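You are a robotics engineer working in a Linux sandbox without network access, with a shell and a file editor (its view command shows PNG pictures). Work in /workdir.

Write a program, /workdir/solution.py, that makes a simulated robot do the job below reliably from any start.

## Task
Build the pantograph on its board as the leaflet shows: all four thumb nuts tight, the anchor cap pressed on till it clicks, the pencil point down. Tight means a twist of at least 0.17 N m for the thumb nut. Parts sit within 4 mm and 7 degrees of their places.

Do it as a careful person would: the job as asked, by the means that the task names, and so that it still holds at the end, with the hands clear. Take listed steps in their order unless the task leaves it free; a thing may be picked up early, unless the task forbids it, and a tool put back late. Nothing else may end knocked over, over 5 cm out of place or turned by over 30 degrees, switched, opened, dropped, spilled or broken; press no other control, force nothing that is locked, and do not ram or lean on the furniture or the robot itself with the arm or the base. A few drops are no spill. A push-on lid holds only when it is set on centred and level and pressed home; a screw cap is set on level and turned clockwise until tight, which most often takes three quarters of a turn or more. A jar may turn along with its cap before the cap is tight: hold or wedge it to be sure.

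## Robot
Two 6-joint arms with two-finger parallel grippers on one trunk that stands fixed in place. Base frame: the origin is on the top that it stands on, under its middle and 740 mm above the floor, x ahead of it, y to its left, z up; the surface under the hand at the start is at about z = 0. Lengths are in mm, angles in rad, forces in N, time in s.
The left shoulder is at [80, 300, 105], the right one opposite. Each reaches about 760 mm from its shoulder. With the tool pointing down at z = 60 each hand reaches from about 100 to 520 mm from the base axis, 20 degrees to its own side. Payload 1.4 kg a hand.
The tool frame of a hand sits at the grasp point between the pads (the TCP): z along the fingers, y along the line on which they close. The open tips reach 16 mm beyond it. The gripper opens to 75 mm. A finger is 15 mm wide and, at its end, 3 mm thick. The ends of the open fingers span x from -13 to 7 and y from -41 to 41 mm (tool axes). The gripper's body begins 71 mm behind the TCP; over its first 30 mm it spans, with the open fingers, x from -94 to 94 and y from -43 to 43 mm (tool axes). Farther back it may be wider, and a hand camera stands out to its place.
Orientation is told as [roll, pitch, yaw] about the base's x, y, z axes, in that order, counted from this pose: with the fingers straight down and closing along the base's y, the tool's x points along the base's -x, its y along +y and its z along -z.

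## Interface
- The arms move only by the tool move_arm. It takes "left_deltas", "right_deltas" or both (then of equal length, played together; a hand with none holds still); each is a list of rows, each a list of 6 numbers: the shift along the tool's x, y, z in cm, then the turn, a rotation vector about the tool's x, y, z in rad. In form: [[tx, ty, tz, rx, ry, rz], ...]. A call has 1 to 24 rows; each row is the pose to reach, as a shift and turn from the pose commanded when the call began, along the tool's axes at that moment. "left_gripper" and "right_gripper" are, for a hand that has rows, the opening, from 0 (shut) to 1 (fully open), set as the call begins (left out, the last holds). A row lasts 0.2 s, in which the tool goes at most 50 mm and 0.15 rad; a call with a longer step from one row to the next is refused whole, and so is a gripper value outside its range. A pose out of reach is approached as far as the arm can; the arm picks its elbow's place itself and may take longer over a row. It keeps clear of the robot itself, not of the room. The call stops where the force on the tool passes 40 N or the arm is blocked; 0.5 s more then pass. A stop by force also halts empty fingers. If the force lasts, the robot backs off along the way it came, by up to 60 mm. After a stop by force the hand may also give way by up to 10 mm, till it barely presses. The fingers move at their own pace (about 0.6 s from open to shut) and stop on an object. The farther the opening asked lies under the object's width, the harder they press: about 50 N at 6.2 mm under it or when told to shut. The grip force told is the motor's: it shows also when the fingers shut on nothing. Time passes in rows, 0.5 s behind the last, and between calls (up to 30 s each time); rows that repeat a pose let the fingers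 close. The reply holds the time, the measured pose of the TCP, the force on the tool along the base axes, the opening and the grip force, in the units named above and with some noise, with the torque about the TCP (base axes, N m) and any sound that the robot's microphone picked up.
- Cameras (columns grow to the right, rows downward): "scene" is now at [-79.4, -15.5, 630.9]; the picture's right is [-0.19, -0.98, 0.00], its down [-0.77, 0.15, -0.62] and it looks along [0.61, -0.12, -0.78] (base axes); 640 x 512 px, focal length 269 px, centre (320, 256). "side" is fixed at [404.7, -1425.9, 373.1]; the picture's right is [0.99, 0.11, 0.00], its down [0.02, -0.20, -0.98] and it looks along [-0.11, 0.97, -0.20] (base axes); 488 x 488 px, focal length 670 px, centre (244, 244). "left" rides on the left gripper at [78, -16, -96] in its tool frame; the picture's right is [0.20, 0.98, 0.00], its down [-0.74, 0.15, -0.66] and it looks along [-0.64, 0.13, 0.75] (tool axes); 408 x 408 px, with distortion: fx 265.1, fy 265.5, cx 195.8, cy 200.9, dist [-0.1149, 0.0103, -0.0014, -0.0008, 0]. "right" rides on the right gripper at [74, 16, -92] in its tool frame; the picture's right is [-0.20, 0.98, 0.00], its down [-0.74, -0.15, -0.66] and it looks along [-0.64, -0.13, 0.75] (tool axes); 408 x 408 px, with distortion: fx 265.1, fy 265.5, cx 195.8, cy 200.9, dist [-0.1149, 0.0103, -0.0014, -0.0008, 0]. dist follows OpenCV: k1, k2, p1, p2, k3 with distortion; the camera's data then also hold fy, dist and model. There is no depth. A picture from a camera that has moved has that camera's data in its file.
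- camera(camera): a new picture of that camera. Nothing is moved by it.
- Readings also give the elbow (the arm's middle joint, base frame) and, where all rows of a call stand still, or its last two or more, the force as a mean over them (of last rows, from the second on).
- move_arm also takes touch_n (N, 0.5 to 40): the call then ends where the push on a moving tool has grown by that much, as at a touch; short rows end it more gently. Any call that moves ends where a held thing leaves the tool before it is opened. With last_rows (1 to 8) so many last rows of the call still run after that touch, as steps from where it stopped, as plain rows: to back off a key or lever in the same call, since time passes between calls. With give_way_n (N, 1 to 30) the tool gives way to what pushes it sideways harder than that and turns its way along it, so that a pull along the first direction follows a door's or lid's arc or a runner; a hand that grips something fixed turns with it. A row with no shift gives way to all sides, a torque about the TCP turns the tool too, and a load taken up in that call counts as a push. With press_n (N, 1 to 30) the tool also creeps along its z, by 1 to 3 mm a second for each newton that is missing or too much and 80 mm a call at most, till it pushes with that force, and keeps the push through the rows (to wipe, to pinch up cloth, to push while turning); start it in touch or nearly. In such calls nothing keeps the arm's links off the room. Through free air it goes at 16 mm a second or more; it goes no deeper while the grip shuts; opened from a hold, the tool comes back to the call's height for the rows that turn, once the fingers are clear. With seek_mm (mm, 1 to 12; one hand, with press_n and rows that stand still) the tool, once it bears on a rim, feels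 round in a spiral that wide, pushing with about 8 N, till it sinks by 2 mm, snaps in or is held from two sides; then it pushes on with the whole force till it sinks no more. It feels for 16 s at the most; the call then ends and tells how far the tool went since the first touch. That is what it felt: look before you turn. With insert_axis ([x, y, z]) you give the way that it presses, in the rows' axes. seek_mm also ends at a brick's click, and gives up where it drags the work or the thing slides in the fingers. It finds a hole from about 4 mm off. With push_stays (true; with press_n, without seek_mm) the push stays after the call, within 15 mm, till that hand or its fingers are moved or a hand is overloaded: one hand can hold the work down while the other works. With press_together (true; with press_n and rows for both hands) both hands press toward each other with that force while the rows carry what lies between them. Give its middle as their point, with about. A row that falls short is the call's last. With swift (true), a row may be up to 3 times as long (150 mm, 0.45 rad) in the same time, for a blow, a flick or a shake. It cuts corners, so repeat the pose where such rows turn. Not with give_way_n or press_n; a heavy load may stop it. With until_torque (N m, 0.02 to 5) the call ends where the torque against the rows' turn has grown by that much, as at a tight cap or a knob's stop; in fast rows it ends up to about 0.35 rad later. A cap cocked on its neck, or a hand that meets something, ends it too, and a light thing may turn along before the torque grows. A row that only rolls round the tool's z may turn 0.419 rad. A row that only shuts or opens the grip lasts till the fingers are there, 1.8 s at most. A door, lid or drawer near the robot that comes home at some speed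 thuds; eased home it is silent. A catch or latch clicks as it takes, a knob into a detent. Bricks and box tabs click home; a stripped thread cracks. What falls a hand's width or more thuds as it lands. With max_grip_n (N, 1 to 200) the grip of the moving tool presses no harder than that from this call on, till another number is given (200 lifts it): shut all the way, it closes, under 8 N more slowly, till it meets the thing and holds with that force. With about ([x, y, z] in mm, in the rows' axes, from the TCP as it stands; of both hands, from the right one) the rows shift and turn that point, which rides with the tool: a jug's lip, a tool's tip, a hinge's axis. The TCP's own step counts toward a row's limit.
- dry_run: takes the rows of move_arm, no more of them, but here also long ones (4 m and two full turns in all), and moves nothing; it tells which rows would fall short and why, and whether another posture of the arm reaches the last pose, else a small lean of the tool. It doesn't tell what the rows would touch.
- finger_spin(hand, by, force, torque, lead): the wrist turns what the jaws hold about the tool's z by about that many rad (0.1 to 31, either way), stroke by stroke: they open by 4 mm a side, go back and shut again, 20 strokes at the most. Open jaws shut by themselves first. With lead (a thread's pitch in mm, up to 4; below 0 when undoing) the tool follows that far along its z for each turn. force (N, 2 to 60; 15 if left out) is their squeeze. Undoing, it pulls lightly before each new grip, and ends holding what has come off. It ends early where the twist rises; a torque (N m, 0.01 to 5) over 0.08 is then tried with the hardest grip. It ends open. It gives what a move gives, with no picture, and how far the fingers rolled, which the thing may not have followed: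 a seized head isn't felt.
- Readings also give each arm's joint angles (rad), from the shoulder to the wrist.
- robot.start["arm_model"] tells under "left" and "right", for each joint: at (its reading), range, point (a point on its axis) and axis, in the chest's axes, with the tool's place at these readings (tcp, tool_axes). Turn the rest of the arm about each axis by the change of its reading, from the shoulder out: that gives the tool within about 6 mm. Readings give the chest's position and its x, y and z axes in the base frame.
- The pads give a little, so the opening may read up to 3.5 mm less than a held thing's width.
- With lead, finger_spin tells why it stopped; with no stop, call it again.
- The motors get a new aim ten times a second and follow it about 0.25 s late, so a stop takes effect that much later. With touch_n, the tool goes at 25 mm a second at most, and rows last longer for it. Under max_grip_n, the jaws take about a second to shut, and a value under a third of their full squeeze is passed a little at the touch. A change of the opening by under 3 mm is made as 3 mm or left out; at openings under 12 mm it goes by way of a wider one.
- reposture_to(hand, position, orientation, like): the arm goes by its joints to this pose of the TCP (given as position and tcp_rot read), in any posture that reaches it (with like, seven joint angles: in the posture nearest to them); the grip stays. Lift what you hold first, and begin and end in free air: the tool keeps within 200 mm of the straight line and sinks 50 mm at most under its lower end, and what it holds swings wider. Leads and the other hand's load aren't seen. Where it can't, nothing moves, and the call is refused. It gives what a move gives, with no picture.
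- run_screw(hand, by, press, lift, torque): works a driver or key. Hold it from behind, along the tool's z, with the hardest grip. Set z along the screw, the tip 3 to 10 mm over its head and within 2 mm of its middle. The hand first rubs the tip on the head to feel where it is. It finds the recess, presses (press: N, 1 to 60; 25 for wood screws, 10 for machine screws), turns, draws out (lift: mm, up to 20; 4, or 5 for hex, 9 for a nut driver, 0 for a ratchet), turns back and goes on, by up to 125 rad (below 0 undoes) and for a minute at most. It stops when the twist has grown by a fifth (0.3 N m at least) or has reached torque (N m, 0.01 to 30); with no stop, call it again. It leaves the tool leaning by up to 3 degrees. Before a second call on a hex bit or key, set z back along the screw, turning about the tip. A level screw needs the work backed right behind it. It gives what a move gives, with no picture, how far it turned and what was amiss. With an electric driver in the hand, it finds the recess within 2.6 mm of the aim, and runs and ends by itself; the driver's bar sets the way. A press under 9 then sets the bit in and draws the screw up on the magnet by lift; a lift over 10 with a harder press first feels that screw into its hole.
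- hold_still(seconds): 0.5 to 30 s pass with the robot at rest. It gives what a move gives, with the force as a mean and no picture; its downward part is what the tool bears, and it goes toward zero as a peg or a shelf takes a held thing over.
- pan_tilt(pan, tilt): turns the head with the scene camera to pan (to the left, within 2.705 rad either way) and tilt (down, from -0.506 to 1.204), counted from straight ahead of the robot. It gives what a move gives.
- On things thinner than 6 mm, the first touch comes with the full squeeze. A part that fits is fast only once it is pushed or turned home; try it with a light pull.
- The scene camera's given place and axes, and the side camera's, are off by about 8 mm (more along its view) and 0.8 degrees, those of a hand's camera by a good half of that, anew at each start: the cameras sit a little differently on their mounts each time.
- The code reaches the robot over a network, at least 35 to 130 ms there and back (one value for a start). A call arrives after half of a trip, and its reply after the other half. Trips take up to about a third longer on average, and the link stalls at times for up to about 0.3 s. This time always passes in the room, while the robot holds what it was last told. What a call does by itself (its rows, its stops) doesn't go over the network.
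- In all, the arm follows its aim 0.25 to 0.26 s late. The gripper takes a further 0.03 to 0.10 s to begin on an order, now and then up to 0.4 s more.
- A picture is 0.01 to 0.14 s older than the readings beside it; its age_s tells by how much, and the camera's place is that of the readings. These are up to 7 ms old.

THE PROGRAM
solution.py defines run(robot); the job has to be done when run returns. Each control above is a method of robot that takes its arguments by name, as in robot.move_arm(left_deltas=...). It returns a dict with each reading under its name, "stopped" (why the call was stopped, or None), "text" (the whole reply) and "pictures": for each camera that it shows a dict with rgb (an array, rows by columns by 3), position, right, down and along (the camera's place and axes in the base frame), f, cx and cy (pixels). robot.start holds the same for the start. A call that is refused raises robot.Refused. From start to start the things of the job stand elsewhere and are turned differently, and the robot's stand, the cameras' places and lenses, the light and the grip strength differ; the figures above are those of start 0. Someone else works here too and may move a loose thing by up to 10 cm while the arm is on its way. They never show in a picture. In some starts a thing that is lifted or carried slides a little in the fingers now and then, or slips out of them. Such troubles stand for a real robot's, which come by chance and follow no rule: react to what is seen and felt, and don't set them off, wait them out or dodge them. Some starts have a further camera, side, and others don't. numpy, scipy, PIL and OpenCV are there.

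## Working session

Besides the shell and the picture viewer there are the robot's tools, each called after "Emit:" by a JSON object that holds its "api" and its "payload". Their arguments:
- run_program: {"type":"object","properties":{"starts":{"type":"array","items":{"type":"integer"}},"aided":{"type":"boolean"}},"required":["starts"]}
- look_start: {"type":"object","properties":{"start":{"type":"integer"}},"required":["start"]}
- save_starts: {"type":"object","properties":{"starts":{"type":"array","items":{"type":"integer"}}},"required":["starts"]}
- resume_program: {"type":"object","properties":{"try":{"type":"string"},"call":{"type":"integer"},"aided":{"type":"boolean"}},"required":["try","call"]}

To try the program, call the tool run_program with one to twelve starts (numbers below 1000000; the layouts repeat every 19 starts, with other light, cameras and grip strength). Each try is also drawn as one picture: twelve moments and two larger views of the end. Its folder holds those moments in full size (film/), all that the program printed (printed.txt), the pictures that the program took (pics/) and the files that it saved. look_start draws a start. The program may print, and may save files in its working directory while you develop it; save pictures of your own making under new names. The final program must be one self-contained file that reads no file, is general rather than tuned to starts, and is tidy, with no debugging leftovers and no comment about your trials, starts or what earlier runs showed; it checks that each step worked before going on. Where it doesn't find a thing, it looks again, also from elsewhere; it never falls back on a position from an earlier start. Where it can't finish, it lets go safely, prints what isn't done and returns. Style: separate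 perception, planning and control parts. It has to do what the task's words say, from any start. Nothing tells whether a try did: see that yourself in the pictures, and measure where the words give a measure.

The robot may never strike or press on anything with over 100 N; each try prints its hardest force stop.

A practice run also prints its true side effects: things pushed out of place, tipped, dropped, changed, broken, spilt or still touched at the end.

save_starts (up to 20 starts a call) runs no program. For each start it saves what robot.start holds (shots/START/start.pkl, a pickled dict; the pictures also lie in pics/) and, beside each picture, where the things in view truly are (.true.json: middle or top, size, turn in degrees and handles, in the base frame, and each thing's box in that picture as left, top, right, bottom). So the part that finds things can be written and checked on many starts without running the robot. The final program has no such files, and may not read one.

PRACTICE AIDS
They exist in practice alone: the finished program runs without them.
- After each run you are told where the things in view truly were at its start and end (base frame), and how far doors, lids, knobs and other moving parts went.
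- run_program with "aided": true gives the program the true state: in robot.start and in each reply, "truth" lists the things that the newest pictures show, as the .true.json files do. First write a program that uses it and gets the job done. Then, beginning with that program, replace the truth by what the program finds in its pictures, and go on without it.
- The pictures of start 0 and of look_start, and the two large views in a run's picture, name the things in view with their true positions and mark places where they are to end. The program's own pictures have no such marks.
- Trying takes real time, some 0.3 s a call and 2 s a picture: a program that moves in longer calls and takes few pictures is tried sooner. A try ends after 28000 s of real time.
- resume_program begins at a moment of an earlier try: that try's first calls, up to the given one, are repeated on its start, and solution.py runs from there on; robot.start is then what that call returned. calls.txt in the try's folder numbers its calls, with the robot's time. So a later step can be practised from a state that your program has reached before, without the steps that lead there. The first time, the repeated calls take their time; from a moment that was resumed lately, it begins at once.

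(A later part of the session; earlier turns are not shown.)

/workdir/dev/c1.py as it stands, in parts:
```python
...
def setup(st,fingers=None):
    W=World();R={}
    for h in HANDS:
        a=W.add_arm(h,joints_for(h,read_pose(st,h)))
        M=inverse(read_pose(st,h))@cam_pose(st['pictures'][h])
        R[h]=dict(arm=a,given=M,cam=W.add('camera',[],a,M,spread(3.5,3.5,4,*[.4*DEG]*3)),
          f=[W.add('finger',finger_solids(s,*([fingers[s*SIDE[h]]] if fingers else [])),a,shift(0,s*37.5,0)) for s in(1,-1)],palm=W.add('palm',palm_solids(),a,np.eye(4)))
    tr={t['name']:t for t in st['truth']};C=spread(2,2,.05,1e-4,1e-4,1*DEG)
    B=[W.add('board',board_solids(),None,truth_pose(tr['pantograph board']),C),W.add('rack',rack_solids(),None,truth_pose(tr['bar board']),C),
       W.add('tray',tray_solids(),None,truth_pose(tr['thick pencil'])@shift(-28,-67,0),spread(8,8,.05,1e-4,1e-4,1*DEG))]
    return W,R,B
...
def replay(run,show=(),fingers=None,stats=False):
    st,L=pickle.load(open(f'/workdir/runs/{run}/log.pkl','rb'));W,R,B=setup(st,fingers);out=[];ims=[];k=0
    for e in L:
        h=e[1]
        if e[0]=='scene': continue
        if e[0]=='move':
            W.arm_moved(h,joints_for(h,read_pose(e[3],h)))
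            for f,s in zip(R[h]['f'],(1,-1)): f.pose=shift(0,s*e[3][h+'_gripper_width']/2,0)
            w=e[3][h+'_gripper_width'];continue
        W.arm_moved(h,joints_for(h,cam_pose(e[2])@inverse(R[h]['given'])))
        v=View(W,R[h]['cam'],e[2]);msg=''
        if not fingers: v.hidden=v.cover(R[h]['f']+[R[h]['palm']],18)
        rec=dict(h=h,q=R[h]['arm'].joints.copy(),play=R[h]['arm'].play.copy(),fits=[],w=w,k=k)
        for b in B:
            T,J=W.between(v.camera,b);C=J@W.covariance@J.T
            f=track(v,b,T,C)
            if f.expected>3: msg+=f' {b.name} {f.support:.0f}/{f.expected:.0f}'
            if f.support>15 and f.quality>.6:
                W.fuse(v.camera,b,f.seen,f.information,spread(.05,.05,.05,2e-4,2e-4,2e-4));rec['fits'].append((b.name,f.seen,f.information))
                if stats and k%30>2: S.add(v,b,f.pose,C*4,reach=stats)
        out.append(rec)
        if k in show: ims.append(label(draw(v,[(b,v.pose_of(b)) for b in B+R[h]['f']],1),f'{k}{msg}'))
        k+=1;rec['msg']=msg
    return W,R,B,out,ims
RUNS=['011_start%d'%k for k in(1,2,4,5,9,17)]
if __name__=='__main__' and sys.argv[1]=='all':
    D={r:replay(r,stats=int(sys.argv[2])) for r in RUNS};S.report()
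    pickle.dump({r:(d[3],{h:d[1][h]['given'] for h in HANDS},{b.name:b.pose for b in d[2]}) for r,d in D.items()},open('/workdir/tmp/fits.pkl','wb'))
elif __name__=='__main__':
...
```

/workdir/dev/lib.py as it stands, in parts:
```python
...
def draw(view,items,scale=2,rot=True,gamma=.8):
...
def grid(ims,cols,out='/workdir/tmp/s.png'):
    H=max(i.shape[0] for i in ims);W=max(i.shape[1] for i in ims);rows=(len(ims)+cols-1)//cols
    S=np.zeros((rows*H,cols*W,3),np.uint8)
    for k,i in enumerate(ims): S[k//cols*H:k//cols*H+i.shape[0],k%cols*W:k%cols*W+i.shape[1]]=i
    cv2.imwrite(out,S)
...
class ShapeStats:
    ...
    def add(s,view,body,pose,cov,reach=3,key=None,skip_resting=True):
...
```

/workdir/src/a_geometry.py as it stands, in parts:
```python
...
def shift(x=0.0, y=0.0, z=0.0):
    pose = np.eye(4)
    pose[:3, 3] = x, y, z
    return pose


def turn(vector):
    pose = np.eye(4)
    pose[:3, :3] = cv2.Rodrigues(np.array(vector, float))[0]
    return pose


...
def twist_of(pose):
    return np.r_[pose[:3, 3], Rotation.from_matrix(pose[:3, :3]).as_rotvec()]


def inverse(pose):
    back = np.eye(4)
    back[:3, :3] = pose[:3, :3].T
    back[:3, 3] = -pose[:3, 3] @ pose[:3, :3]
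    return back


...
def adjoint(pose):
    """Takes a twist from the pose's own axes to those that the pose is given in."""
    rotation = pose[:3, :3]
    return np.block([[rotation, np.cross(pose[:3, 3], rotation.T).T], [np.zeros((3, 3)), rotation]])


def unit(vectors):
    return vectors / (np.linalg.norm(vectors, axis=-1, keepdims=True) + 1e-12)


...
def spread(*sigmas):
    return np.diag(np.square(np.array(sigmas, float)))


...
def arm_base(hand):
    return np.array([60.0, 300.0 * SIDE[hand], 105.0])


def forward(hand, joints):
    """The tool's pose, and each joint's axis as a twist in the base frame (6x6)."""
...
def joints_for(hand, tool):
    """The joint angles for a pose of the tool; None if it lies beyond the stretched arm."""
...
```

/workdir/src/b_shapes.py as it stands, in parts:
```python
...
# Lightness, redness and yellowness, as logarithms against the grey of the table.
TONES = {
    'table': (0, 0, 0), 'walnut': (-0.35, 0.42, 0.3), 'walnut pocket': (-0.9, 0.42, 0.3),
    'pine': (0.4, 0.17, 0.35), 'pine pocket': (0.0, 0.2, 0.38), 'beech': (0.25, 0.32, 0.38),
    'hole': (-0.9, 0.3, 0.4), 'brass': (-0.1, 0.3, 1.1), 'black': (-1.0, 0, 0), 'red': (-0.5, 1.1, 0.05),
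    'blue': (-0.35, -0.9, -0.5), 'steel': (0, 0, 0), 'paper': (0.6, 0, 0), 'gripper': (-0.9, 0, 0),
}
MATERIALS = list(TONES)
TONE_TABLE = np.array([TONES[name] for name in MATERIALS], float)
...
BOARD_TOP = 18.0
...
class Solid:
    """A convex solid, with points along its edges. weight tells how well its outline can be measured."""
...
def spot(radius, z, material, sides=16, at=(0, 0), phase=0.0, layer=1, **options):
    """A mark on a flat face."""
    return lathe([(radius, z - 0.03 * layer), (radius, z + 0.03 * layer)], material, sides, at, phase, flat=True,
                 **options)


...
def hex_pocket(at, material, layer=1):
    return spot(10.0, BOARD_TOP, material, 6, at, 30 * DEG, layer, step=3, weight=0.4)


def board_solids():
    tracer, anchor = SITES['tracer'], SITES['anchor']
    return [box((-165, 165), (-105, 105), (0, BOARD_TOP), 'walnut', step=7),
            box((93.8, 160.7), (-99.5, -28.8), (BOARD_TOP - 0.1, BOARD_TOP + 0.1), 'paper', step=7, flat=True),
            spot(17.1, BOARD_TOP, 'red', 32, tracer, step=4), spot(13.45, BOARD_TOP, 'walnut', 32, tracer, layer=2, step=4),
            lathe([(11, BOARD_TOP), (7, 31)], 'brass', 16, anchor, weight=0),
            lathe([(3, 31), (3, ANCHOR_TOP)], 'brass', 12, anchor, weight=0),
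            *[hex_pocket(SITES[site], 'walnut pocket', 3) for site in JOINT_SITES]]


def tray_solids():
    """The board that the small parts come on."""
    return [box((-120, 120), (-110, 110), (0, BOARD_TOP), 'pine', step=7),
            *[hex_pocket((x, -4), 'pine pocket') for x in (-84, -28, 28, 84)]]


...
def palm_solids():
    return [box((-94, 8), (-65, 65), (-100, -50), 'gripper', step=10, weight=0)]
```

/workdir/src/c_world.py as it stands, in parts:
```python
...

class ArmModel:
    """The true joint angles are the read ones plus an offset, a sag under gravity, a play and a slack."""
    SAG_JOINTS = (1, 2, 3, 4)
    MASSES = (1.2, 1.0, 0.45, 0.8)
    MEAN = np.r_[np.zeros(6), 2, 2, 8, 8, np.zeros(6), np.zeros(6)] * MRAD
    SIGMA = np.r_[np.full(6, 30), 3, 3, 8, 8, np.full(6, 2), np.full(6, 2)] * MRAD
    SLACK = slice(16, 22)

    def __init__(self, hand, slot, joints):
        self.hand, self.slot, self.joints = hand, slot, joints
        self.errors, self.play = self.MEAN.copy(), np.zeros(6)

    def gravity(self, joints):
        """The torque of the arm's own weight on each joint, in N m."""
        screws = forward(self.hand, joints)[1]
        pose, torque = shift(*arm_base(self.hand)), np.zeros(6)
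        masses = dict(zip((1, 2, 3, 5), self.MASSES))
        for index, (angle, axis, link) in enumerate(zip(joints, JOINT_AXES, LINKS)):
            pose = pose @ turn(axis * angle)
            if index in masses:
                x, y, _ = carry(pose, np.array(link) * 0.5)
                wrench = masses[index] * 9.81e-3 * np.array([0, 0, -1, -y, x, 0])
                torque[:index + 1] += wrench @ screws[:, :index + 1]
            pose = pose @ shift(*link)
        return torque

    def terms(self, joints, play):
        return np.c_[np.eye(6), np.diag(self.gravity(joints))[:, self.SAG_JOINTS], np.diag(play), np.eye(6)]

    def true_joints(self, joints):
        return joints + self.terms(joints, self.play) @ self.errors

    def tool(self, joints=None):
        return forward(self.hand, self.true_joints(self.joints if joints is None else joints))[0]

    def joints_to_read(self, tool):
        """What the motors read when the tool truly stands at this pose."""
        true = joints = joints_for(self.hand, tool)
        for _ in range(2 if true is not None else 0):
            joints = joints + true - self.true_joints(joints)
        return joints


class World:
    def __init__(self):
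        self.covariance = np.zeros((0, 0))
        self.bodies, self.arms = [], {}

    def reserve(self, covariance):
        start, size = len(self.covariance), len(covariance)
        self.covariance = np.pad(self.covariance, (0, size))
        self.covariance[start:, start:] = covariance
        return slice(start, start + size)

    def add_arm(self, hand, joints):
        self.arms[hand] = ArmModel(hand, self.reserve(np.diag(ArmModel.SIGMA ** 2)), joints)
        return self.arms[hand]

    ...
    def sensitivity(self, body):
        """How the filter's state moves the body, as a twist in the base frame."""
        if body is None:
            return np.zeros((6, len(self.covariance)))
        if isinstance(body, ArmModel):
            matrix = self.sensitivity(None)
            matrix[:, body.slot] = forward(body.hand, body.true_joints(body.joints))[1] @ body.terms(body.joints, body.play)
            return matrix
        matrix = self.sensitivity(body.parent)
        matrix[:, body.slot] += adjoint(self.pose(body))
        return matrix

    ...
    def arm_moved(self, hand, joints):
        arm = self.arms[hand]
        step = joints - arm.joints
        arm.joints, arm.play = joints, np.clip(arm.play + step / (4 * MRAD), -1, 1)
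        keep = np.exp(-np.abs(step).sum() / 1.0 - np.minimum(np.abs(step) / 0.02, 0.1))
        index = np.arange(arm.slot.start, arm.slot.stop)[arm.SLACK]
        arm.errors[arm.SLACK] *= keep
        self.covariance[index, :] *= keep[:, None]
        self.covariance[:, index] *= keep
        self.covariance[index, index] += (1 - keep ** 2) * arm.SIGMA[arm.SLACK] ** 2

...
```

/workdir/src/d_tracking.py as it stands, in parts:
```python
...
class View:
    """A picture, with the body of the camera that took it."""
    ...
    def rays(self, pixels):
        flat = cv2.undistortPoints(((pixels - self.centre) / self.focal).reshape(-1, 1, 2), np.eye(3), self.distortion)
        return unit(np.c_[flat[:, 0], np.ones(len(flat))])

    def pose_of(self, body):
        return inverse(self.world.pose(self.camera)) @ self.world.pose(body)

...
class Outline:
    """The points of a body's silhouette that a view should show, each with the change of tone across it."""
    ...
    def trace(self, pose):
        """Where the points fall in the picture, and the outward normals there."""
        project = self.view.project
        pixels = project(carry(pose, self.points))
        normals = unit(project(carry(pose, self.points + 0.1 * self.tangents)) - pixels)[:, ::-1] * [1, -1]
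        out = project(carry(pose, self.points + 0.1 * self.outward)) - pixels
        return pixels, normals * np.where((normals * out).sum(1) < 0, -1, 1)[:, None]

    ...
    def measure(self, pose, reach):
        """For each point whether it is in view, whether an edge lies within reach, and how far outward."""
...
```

View /workdir/tmp/s.png

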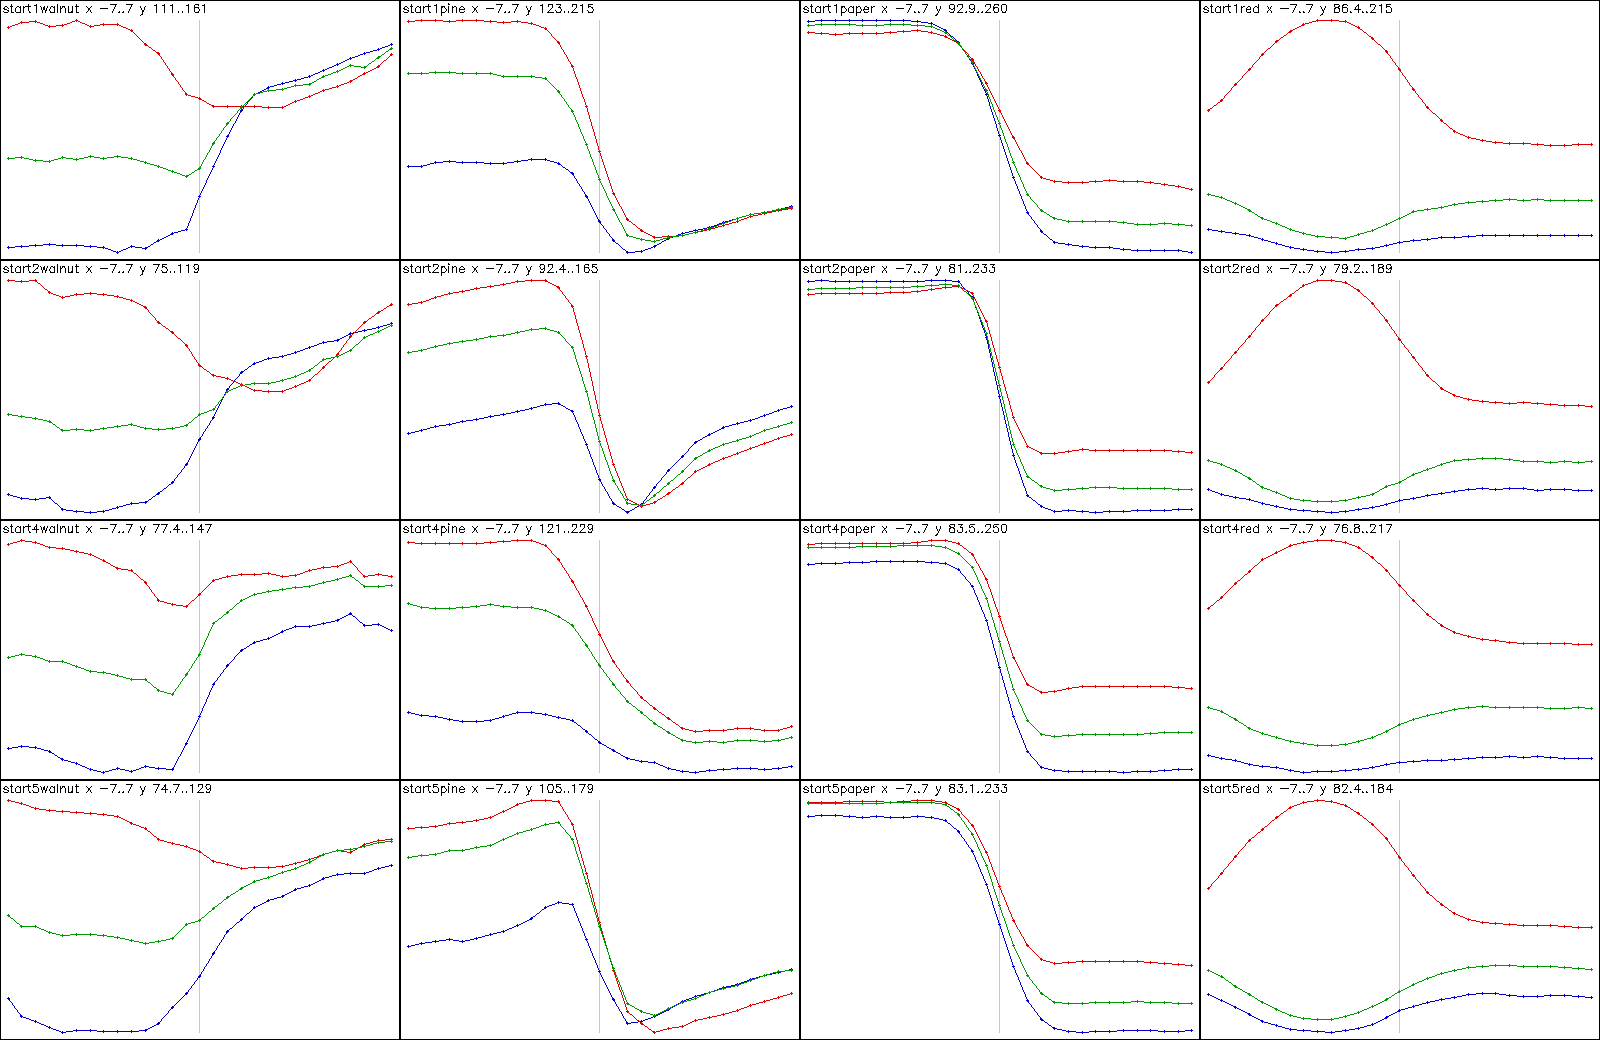

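```bash
cd /workdir; python - <<'EOF'
s=open('src/b_shapes.py').read()
a=s.index("TONES = {");b=s.index("MATERIALS =")
s=s[:a]+"""TONES = {
    'table': (0, 0, 0), 'walnut': (0, 0.27, 0.22), 'walnut pocket': (-0.6, 0.27, 0.22), 'ring': (0, 0.72, 0.15),
    'pine': (0.3, 0.12, 0.22), 'pine pocket': (-0.1, 0.14, 0.25), 'beech': (0.25, 0.24, 0.24),
    'hole': (-0.8, 0.25, 0.3), 'brass': (-0.1, 0.22, 0.85), 'black': (-0.9, 0, 0), 'red': (-0.4, 0.85, 0.05),
    'blue': (-0.3, -0.65, -0.4), 'steel': (0, 0, 0), 'paper': (0.8, 0, 0), 'gripper': (-0.7, 0, 0),
}
"""+s[b:]
s=s.replace("spot(17.1, BOARD_TOP, 'red'","spot(17.1, BOARD_TOP, 'ring'").replace("hex_pocket((x, -4), 'pine pocket')","hex_pocket((x, 0), 'pine pocket')")
s=s.replace(""",
            *[hex_pocket((x, 0), 'pine pocket') for x in (-84, -28, 28, 84)]]""","]")
open('src/b_shapes.py','w').write(s)
EOF
cd dev; python c1.py all 3
cat > c3.py <<'EOF'
from lib import *
from scipy.optimize import least_squares
D=pickle.load(open('/workdir/tmp/fits.pkl','rb'))
def fk2(h,q,dl,tilt):
    pose=shift(*arm_base(h))@pose_of(tilt)
    for a,ax,l,d in zip(q,JOINT_AXES,LINKS,dl): pose=pose@turn(ax*a)@shift(*l)@(pose_of(d) if d.any() else np.eye(4))
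    return pose@DOWN
# linearised regression: columns as world twists
def build(run):
    recs,given,boards=D[run];rows=[]
    for r in recs:
        h=r['h'];q=r['q'];g=ArmModel(h,None,q).gravity(q)
        for name,seen,H in r['fits']: rows.append((h,q,g,r['play'],name,seen,H,r['k']))
    return rows,given,boards
NAMES={}
def design(h,q,g,play):
    T,S=forward(h,q);cols={}
    cols['off']=S;cols['sag']=(S*g)[:,1:5];cols['play']=S*play;cols['scale']=S*(q-[0,.4,0,-.6,0,0])
    cols['tilt']=adjoint(shift(*arm_base(h)))[:,3:5];cols['basexyz']=np.eye(6)[:,:3]*1000
    cols['sin']=S*np.sin(q);cols['cos']=S*(np.cos(q)-1);cols['sin2']=S*np.sin(2*q);cols['cos2']=S*(np.cos(2*q)-1)
    cols['sag6']=(S*g)[:,5:]
    pose=shift(*arm_base(h));L=[];Tw=[]
    for a,ax,l in zip(q,JOINT_AXES,LINKS):
        pose=pose@turn(ax*a)@shift(*l);L.append(adjoint(pose)[:,:3]*1000);Tw.append(adjoint(pose)[:,3:])
    cols['len']=np.hstack(L[:5]);cols['twist']=np.hstack(Tw[:5])
    cols['sag1']=adjoint(shift(*arm_base(h))@turn(Z*q[0]))[:,4:5]*g[1]
    return cols
SIG=dict(off=30,sag=10,play=3,scale=15,tilt=8,basexyz=3,sin=15,cos=15,sin2=8,cos2=8,sag6=20,len=1.5,twist=5,sag1=3)
def solve(run,use):
    rows,given,boards=build(run);boards={k:v.copy() for k,v in boards.items()};mount={h:given[h].copy() for h in HANDS}
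    des=[design(*r[:4]) for r in rows];sz=[des[0][u].shape[1] for u in use];n=sum(sz)
    sig=np.concatenate([[SIG[u]*1e-3]*k for u,k in zip(use,sz)])
    sig=np.r_[sig,sig,np.tile([4,4,4,.008,.008,.008],2),np.tile([30,30,.05,1e-4,1e-4,.05],3)];x=np.zeros(len(sig))
    A0=[np.hstack([d[u] for u in use]) for d in des];w=np.ones(len(rows))
    for it in range(5):
        Hs=np.diag(1/sig**2);gs=-x/sig**2;E=[];keep=[]
        for (h,q,g,play,name,seen,H,k),a,wi in zip(rows,A0,w):
            i=HANDS.index(h);b=list(boards).index(name);xa=x[i*n:(i+1)*n];T0,S=forward(h,q)
            dq=np.linalg.solve(S[:,:6],a[:,:6]@xa[:6]);rest=a[:,6:]@xa[6:]
            T=forward(h,q+dq)[0];T=T@pose_of(adjoint(inverse(T0))@rest)
            cam=T@given[h]@pose_of(x[2*n+6*i:2*n+6*i+6]);Bp=boards[name]@pose_of(x[2*n+12+6*b:2*n+18+6*b])
            J=np.zeros((6,len(x)));Ai=adjoint(inverse(Bp));J[:,i*n:(i+1)*n]=-Ai@a;J[:,2*n+6*i:2*n+6*i+6]=-Ai@adjoint(cam);J[:,2*n+12+6*b:2*n+18+6*b]=np.eye(6)
            e=twist_of(inverse(inverse(cam)@Bp)@seen);N=Ai@S@np.diag([1e-6]*6)@(Ai@S).T
            I=np.linalg.solve(np.eye(6)+H@N,H);E.append(e@I@e);Hs+=wi*J.T@I@J;gs+=wi*J.T@I@e
            keep.append(np.linalg.solve(S,adjoint(Bp)@(N@I@e)))
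        x+=np.linalg.solve(Hs,gs);E=np.array(E);w=1/(1+E/(4*np.median(E)))
    ev=np.sum(np.log(1+E/20)*20)+np.sum((x/sig)**2)+np.linalg.slogdet(Hs*np.outer(sig,sig))[1]
    return x,n,E,ev,np.array(keep),rows,{k:(boards[k]@pose_of(x[2*n+12+6*b:2*n+18+6*b])) for b,k in enumerate(boards)}
if __name__=='__main__':
    base=['off','sag','play']
    for extra in [[]]+[[u] for u in SIG if u not in base]:
        R=[solve(r,base+extra) for r in list(D)[:4]];print(extra,[round(np.median(r[2]),1) for r in R],round(sum(r[3] for r in R)))
EOF
time python c3.py
```

```text
rack 81 pictures
   0 pine [0. 0. 9.] n 3298 shift [0.38 0.01 0.02] grow [-0.75 -0.1   0.02] mad 0.09
board 258 pictures
   0 walnut [0. 0. 9.] n 10958 shift [-0.39  1.21  0.03] grow [0.49 0.37 0.03] mad 0.09
   1 paper [127.2 -64.2  18. ] n 4386 shift [-0.2  1.   0. ] grow [-0.14 -0.01  0.  ] mad 0.12
   2 ring [  0.  -62.2  18. ] n 4042 shift [-0.52  1.09  0.  ] grow [0.04 0.06 0.  ] mad 0.17
   3 walnut [  0.  -62.2  18. ] n 3451 shift [-0.52  1.06  0.  ] grow [ 0.02 -0.01  0.  ] mad 0.15
   6 walnut pocket [-67.2   5.   18. ] n 2390 shift [-0.42  0.84  0.  ] grow [0.19 0.08 0.  ] mad 0.34
   7 walnut pocket [ 0.  72.2 18. ] n 2248 shift [-0.33  0.93  0.  ] grow [ 0.01 -0.18  0.  ] mad 0.20
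   8 walnut pocket [67.2  5.  18. ] n 2558 shift [-0.19  0.74  0.  ] grow [0.24 0.17 0.  ] mad 0.35
   9 walnut pocket [  0.  -62.2  18. ] n 2050 shift [-0.31  0.72  0.  ] grow [0.38 0.23 0.  ] mad 0.51
tray 85 pictures
   0 pine [0. 0. 9.] n 3795 shift [ 0.    0.05 -0.3 ] grow [-0.04 -0.09 -0.3 ] mad 0.07
[] [np.float64(7.1), np.float64(13.5), np.float64(6.0), np.float64(6.7)] 3926
['scale'] [np.float64(7.0), np.float64(12.7), np.float64(5.3), np.float64(6.4)] 3977
['tilt'] [np.float64(3.2), np.float64(7.7), np.float64(3.2), np.float64(2.7)] 3029
['basexyz'] [np.float64(6.8), np.float64(10.2), np.float64(5.3), np.float64(6.5)] 3737
['sin'] [np.float64(6.8), np.float64(12.1), np.float64(5.1), np.float64(6.6)] 3953
['cos'] [np.float64(6.6), np.float64(12.2), np.float64(5.1), np.float64(6.4)] 3932
['sin2'] [np.float64(6.6), np.float64(12.2), np.float64(5.7), np.float64(6.7)] 3906
['cos2'] [np.float64(6.4), np.float64(12.5), np.float64(5.1), np.float64(6.3)] 3954
['sag6'] [np.float64(7.2), np.float64(12.7), np.float64(6.1), np.float64(6.4)] 3919
['len'] [np.float64(6.0), np.float64(10.2), np.float64(5.0), np.float64(5.7)] 3691
['twist'] [np.float64(4.8), np.float64(8.5), np.float64(4.9), np.float64(5.4)] 3682
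['sag1'] [np.float64(7.2), np.float64(13.1), np.float64(6.1), np.float64(6.6)] 3895
real	0m15.293s
user	0m15.376s
sys	0m0.076s
```

```bash
cd /workdir/dev; cat > c4.py <<'EOF'
from c3 import *
base=['off','sag','play','tilt']
for extra in [[]]+[[u] for u in SIG if u not in base]:
    R=[solve(r,base+extra) for r in list(D)];print(extra,np.array([np.median(r[2]) for r in R]),round(sum(r[3] for r in R)))
np.set_printoptions(precision=1)
for r in D:
    x,n,E,ev,res,rows,B=solve(r,base+['basexyz'])
    for i,h in enumerate(HANDS): print(r[9:],h[0],x[i*n:(i+1)*n]*1000,x[2*n+6*i:2*n+6*i+6]*[1,1,1,1e3,1e3,1e3])
    print('   ',[(k,v[:2,3]) for k,v in B.items()],1.48*np.median(np.abs(res),0)*1000)
EOF
python c4.py
```

```text
[] [3.24 7.7  3.16 2.69 6.26 5.03] 4825
['scale'] [2.97 7.11 2.59 2.51 5.97 4.46] 4939
['basexyz'] [2.45 4.21 2.74 2.59 5.04 3.8 ] 4459
['sin'] [3.01 6.8  2.67 2.45 5.75 4.46] 4919
['cos'] [2.71 7.09 2.85 2.63 5.3  3.96] 4870
['sin2'] [3.04 6.21 2.71 2.79 6.2  4.69] 4901
['cos2'] [2.81 7.12 2.68 2.64 5.64 4.  ] 4911
['sag6'] [3.31 7.68 3.2  2.7  6.19 4.96] 4828
['len'] [2.54 5.21 2.81 2.26 5.24 4.01] 4654
['twist'] [2.49 5.64 2.97 2.53 5.06 3.97] 4748
['sag1'] [2.9  7.5  3.02 2.75 6.   5.  ] 4795
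1 l [ 27.5   0.1  16.   41.7 -17.6  -6.    0.6  -0.9  18.7   8.3  -3.   -2.5  -0.6  -1.4  -2.9  -0.9   5.3 -10.9   0.7   1.   -2.1] [ 1.3 -0.8  0.2 -0.2 -2.6 -3.1]
1 r [ 15.8   8.7 -12.8   6.8   3.3 -30.2   1.1   1.5   8.6   6.8  -3.6  -1.6  -1.6  -1.7  -1.7  -1.6  -0.4 -15.2  -0.7  -1.   -3.2] [ 1.1  0.8 -0.6 -0.4 -7.  -2.5]
    [('board', array([300.2,  83.6])), ('rack', array([260.3, 419.8])), ('tray', array([ 323.1, -229.6]))] [0.4 0.6 0.4 0.5 0.5 0.3]
2 l [  8.1  -6.   17.5 -30.9 -17.1 -31.7   1.2   0.7  13.3   6.5  -4.   -1.1  -0.5  -0.9  -2.6  -2.4   5.6 -11.9  -0.2   3.1   0.5] [ 0.9 -1.6  3.6 -0.   3.9  4.1]
2 r [-15.4  12.2 -27.   -7.9  53.  -66.5   1.4   5.4   8.9   4.5  -3.4  -1.2  -0.1  -0.3  -1.8  -2.5   0.3 -19.3   0.1  -3.1  -2. ] [ 1.9  4.4 -0.8 -2.3 -8.8  1.9]
    [('board', array([328.6, 143.8])), ('rack', array([327.2, 474.8])), ('tray', array([ 291., -200.]))] [0.8 0.4 0.5 0.7 0.6 0.5]
4 l [25.   7.8 31.8 13.1 -3.5 -7.3 -0.4 -4.7 20.5  5.  -3.5 -1.8 -0.5 -1.3 -2.1 -1.3  4.1 -8.7  0.8 -0.6 -0.8] [-3.5 -3.5 -2.7 -0.1  0.3 -0.9]
4 r [ 25.    2.4 -18.3 -26.7  -9.4  34.8   1.    2.6   0.7   7.3  -3.5  -1.7  -1.2  -0.9  -1.7  -1.2  -3.5 -11.5  -0.8   0.6  -2.6] [-2.7 -7.5  1.4 -5.9  5.3  2.9]
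    [('board', array([360.2, 136.8])), ('rack', array([315.6, 466.6])), ('tray', array([ 379.9, -179.7]))] [0.4 0.6 0.4 0.6 0.6 0.4]
5 l [-19.2   9.9 -10.9 -37.7  13.4  35.9   0.7   3.4   5.7   4.   -3.7  -0.4  -0.7  -1.7  -3.1  -1.5   3.9 -19.1  -0.6   0.4  -1.5] [-6.8 -0.2 -9.2 -3.1  0.9 -0.5]
5 r [-14.6  -4.9   4.2   6.1 -15.4 -34.8   1.4   1.7   4.   10.5  -3.5  -1.8  -0.7  -0.6  -2.2  -1.2   0.3 -14.2   0.6  -0.4  -2.1] [ 0.1  5.1 -1.1 -2.5  4.1  6.6]
    [('board', array([380.4, 136.1])), ('rack', array([346. , 473.2])), ('tray', array([ 373.4, -191.8]))] [0.5 0.5 0.5 0.4 0.5 0.3]
9 l [-15.9  10.1  15.   11.3   3.6  21.7   0.4  -1.6  14.2   3.8  -3.4  -1.8  -1.3  -1.9  -1.8  -1.3   0.5 -13.9  -0.6   2.   -2.9] [-4.7  7.2  3.6 -3.7  3.2 -0.4]
9 r [-16.9   4.2   3.3  53.6  12.8 -20.5   0.6   1.1  12.6  12.4  -3.4  -1.3  -1.5  -0.7  -1.8  -1.4  -5.7 -13.6   0.5  -2.1  -2.9] [ 5.2 -0.4 -6.3  8.7  1.2 -0. ]
    [('board', array([321.2, 128.9])), ('rack', array([341.3, 474.8])), ('tray', array([ 366.4, -181. ]))] [0.6 0.6 0.7 0.7 0.6 0.5]
17 l [ -8.7  20.3   0.  -39.2  10.5  38.5  -0.5  -0.3   8.8  15.2  -3.8  -2.   -2.   -0.8  -1.2  -1.8   3.1 -12.6  -0.5   1.4   1.5] [-1.2 -0.  -4.6 -4.2  0.2 -3.1]
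17 r [-18.5  -2.3   8.2 -11.7  25.9 -14.5   1.7  -1.3  13.4  10.9  -3.3  -1.8  -0.4  -1.7  -2.1  -2.1  -1.3 -11.4   0.4  -1.4  -0.7] [ 1.9 -2.5 -3.1  0.1  1.9  2.3]
    [('board', array([390. , -18.4])), ('rack', array([359.3, 313.4])), ('tray', array([ 364.1, -324.3]))] [0.7 0.8 0.6 0.7 0.8 0.4]
```

```bash
cd /workdir; python - <<'EOF'
s=open('src/c_world.py').read()
a=s.index("class ArmModel:");b=s.index("    def gravity")
s=s[:a]+'''class ArmModel:
    """The true joint angles are the read ones plus an offset, a sag under the arm's weight, a play and a slack
    that is new with every move. The arm's foot is a little off, too."""
    SAG_JOINTS = (1, 2, 3, 4)
    MASSES = (1.2, 1.0, 0.45, 0.8)
    PLAY = np.array([3.5, 1.6, 1.0, 1.2, 2.1, 1.5]) * MRAD
    MEAN = np.r_[np.array([0, 5, 0, 0, 0, 0, 0.8, 0.6, 11, 8]) * MRAD, -PLAY, np.zeros(6), 0, 0, -1.8, 0, -13 * MRAD, 0]
    SIGMA = np.r_[np.array([22, 14, 20, 30, 22, 35, 1, 3, 6, 4] + [0.6] * 6 + [0.9] * 6) * MRAD, 1.2, 1.8, 1.5, 4 * MRAD, 4 * MRAD, 0]
    SLACK, JOINT_TERMS, FOOT = slice(16, 22), slice(0, 22), slice(22, 28)

    def __init__(self, hand, slot, joints):
        self.hand, self.slot, self.joints = hand, slot, joints
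        self.errors, self.play = self.MEAN.copy(), np.zeros(6)
        self.last = None, None

'''+s[b:]
a=s.index("    def true_joints");b=s.index("class World:")
s=s[:a]+'''    def true_joints(self, joints):
        return joints + self.terms(joints, self.play) @ self.errors[self.JOINT_TERMS]

    def foot(self):
        base = shift(*arm_base(self.hand))
        return base @ pose_of(self.errors[self.FOOT]) @ inverse(base)

    def tool(self, joints=None):
        """Where the tool truly is when the motors read these angles, or their present ones."""
        joints = self.joints if joints is None else joints
        key = joints.tobytes(), self.play.tobytes(), self.errors.tobytes()
        if key != self.last[0]:
            self.last = key, self.foot() @ forward(self.hand, self.true_joints(joints))[0]
        return self.last[1]

    def sensitivity(self):
        screws = adjoint(self.foot()) @ forward(self.hand, self.true_joints(self.joints))[1]
        return np.c_[screws @ self.terms(self.joints, self.play), adjoint(shift(*arm_base(self.hand)))]

    def joints_to_read(self, tool):
        """What the motors read when the tool truly stands at this pose."""
        true = joints = joints_for(self.hand, inverse(self.foot()) @ tool)
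        for _ in range(2 if true is not None else 0):
            joints = joints + true - self.true_joints(joints)
        return joints


'''+s[b:]
s=s.replace("forward(body.hand, body.true_joints(body.joints))[1] @ body.terms(body.joints, body.play)","body.sensitivity()")
s=s.replace("step / (4 * MRAD)","step / arm.PLAY")
open('src/c_world.py','w').write(s)
s=open('dev/c1.py').read()
s=s.replace("spread(3.5,3.5,4,*[.4*DEG]*3)","spread(3.7,3.7,4,*[.005]*3)").replace("C=spread(2,2,.05,1e-4,1e-4,1*DEG)","C=spread(.5,.5,.05,1e-4,1e-4,.4*DEG)").replace("shift(-28,-67,0)","shift(-28,-71,0)")
s=s.replace("rec=dict(h=h,","rec=dict(pic=e[2],h=h,")
s=s.replace("{b.name:b.pose for b in d[2]})","{b.name:b.pose for b in d[2]},{h:d[1][h]['cam'].pose for h in HANDS})")
open('dev/c1.py','w').write(s)
EOF
cd dev; python c1.py all 3 | head -8
cat > c5.py <<'EOF'
from lib import *
from scipy.optimize import least_squares
D=pickle.load(open('/workdir/tmp/fits.pkl','rb'))
sets=[(r,h) for r in D for h in HANDS]
# sections: near x,z ; far x,z ; near thick ; far thick ; inner gap near, far
P0=np.array([[5,16,-8,16,1.5,1.5,0,0],[5,-11,-40,-11,6,6,0,0],[5,-50,-78,-42,23,23,0,0.]])
def rims(P,side): return [np.array([(a,side*gn,b),(a,side*tn,b),(c,side*gf,d),(c,side*tf,d)]) for a,b,c,d,tn,tf,gn,gf in P]
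def solids(P,side):
    R=rims(P,side);return [Solid(np.vstack(R[i:i+2]),'gripper',step=[1.5,3][i]) for i in range(2)]
x=np.r_[P0.ravel(),np.zeros(6*len(sets))];ims=[]
def gather(x,reach,show=False):
    P=x[:24].reshape(3,8);obs=[]
    for si,(r,h) in enumerate(sets):
        W=World();M=D[r][3][h]@pose_of(x[24+6*si:30+6*si]*[1,1,1,.01,.01,.01]);tool=W.add('tool',[],None,shift(0,0,500)@DOWN);cam=W.add('camera',[],tool,M)
        F=[W.add('finger',solids(P,s),tool,np.eye(4)) for s in(1,-1)];W.add('palm',palm_solids(),tool,np.eye(4))
        recs=[q for q in D[r][0] if q['h']==h][1:13]
        for k,rec in enumerate(recs):
            for f,s in zip(F,(1,-1)): f.pose=shift(0,s*rec['w']/2,0)
            v=View(W,cam,rec['pic'])
            if show and k==(si//2)%6 and si<12: ims.append(draw(v,[(f,v.pose_of(f)) for f in F],2)[130:560,60:760])
            for f,s in zip(F,(1,-1)):
                o=Outline(v,f,v.pose_of(f));seen,found,off,n=o.measure(v.pose_of(f),reach);px=o.trace(v.pose_of(f))[0]+off[:,None]*n
                ray=v.rays(px);V=np.vstack(rims(P,s))
                for i in np.flatnonzero(found):
                    d=V-o.points[i];on=np.flatnonzero(np.linalg.norm(np.cross(d,o.tangents[i]),axis=1)<1e-4);t=d[on]@o.tangents[i]
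                    a=on[t<0][np.argmax(t[t<0])];b=on[t>0][np.argmin(t[t>0])];obs.append((si,s,rec['w'],a,b,*ray[i]))
    return np.array(obs)
def res(x,O):
    P=x[:24].reshape(3,8);V=np.vstack(rims(P,1));si=O[:,0].astype(int)
    Ms=np.array([D[r][3][h]@pose_of(x[24+6*k:30+6*k]*[1,1,1,.01,.01,.01]) for k,(r,h) in enumerate(sets)])[si]
    def pt(i): p=V[i.astype(int)].copy();p[:,1]=(p[:,1]+O[:,2]/2)*O[:,1];return p-Ms[:,:3,3]
    n=unit(np.cross(pt(O[:,3]),pt(O[:,4])));r=(n*np.einsum('nij,nj->ni',Ms[:,:3,:3],O[:,5:])).sum(1)*265
    return r
for reach in(12,8,5,3,2,2):
    O=gather(x,reach)
    pri=np.r_[np.tile([.1,.1,.1,.1,.3,.3,1,1],3),np.tile([1.5,1.5,1.5,4,4,4],len(sets))];pri[6:8]=30;x0=np.r_[P0.ravel(),np.zeros(6*len(sets))]
    cauchy=lambda r:r/np.sqrt(np.sqrt(1+(r/(reach/4))**2))
    r=least_squares(lambda x:np.r_[cauchy(res(x,O))*.3,(x-x0)*pri],x,max_nfev=8);x=r.x;print(reach,len(O),np.median(np.abs(res(x,O))))
print(x[:24].reshape(3,8));print(x[24:].reshape(-1,6))
e=res(x,O)
for a,b in sorted({(min(o[3],o[4]),max(o[3],o[4])) for o in O}):
    m=(np.minimum(O[:,3],O[:,4])==a)&(np.maximum(O[:,3],O[:,4])==b);print(int(a),int(b),m.sum(),round(np.median(np.abs(e[m])),2),end=' | ')
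gather(x,2,True);grid(ims[:6],2)
EOF
time python c5.py
```

```text
rack 81 pictures
   0 pine [0. 0. 9.] n 3144 shift [ 0.12 -0.09 -0.01] grow [-0.45 -0.08 -0.01] mad 0.09
board 256 pictures
   0 walnut [0. 0. 9.] n 10851 shift [-0.12  0.47  0.01] grow [0.27 0.25 0.01] mad 0.09
   1 paper [127.2 -64.2  18. ] n 4380 shift [-0.11  0.31  0.  ] grow [-0.19 -0.06  0.  ] mad 0.12
   2 ring [  0.  -62.2  18. ] n 4024 shift [-0.21  0.41  0.  ] grow [0.01 0.04 0.  ] mad 0.17
   3 walnut [  0.  -62.2  18. ] n 3431 shift [-0.22  0.38  0.  ] grow [ 0.   -0.03  0.  ] mad 0.15
   6 walnut pocket [-67.2   5.   18. ] n 2362 shift [-0.02  0.06  0.  ] grow [0.19 0.07 0.  ] mad 0.35
12 17567 0.31558350017566533
8 17419 0.29126693796687814
5 17368 0.2743447503514471
3 17317 0.23832703686275436
2 16776 0.22638178168760176
2 16442 0.22284204900590326
[[  6.52  13.84  -5.81  13.86   2.62   1.5   -0.01  -0.01]
 [  6.8  -13.38 -33.36 -19.06   7.32   6.     0.66   0.72]
 [  6.88 -45.37 -74.31 -42.6   20.62  23.23   2.48   1.54]]
[[ 0.05  0.27 -0.13 -0.06 -0.01  0.02]
 [-0.63  0.1   0.01  0.02 -0.02  0.08]
 [-0.11 -0.71  0.11  0.11 -0.06 -0.15]
 [-0.35  0.09 -0.12  0.01  0.01  0.  ]
 [ 0.22  0.48 -0.48 -0.08  0.03 -0.01]
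 [ 0.2   0.22  0.3   0.    0.12  0.01]
 [ 0.92 -0.64  0.68  0.11  0.04  0.15]
 [ 0.33  0.44  0.23 -0.04  0.14  0.  ]
 [-0.6   0.12  0.28 -0.03 -0.15  0.22]
 [-0.45  0.26  0.02 -0.   -0.08  0.32]
 [-0.22 -0.41 -0.31  0.03  0.01  0.05]
 [-0.06 -0.   -0.34  0.05  0.07  0.23]]
0 1 547 0.28 | 0 2 1608 0.2 | 0 4 476 0.38 | 1 5 4926 0.18 | 2 6 5120 0.24 | 4 6 161 0.37 | 4 8 103 0.35 | 4 10 223 0.54 | 5 9 2955 0.2 | 6 10 250 0.71 | 8 10 20 0.43 | 9 11 53 0.89 | 
real	0m30.232s
user	0m40.110s
sys	0m0.584s
```

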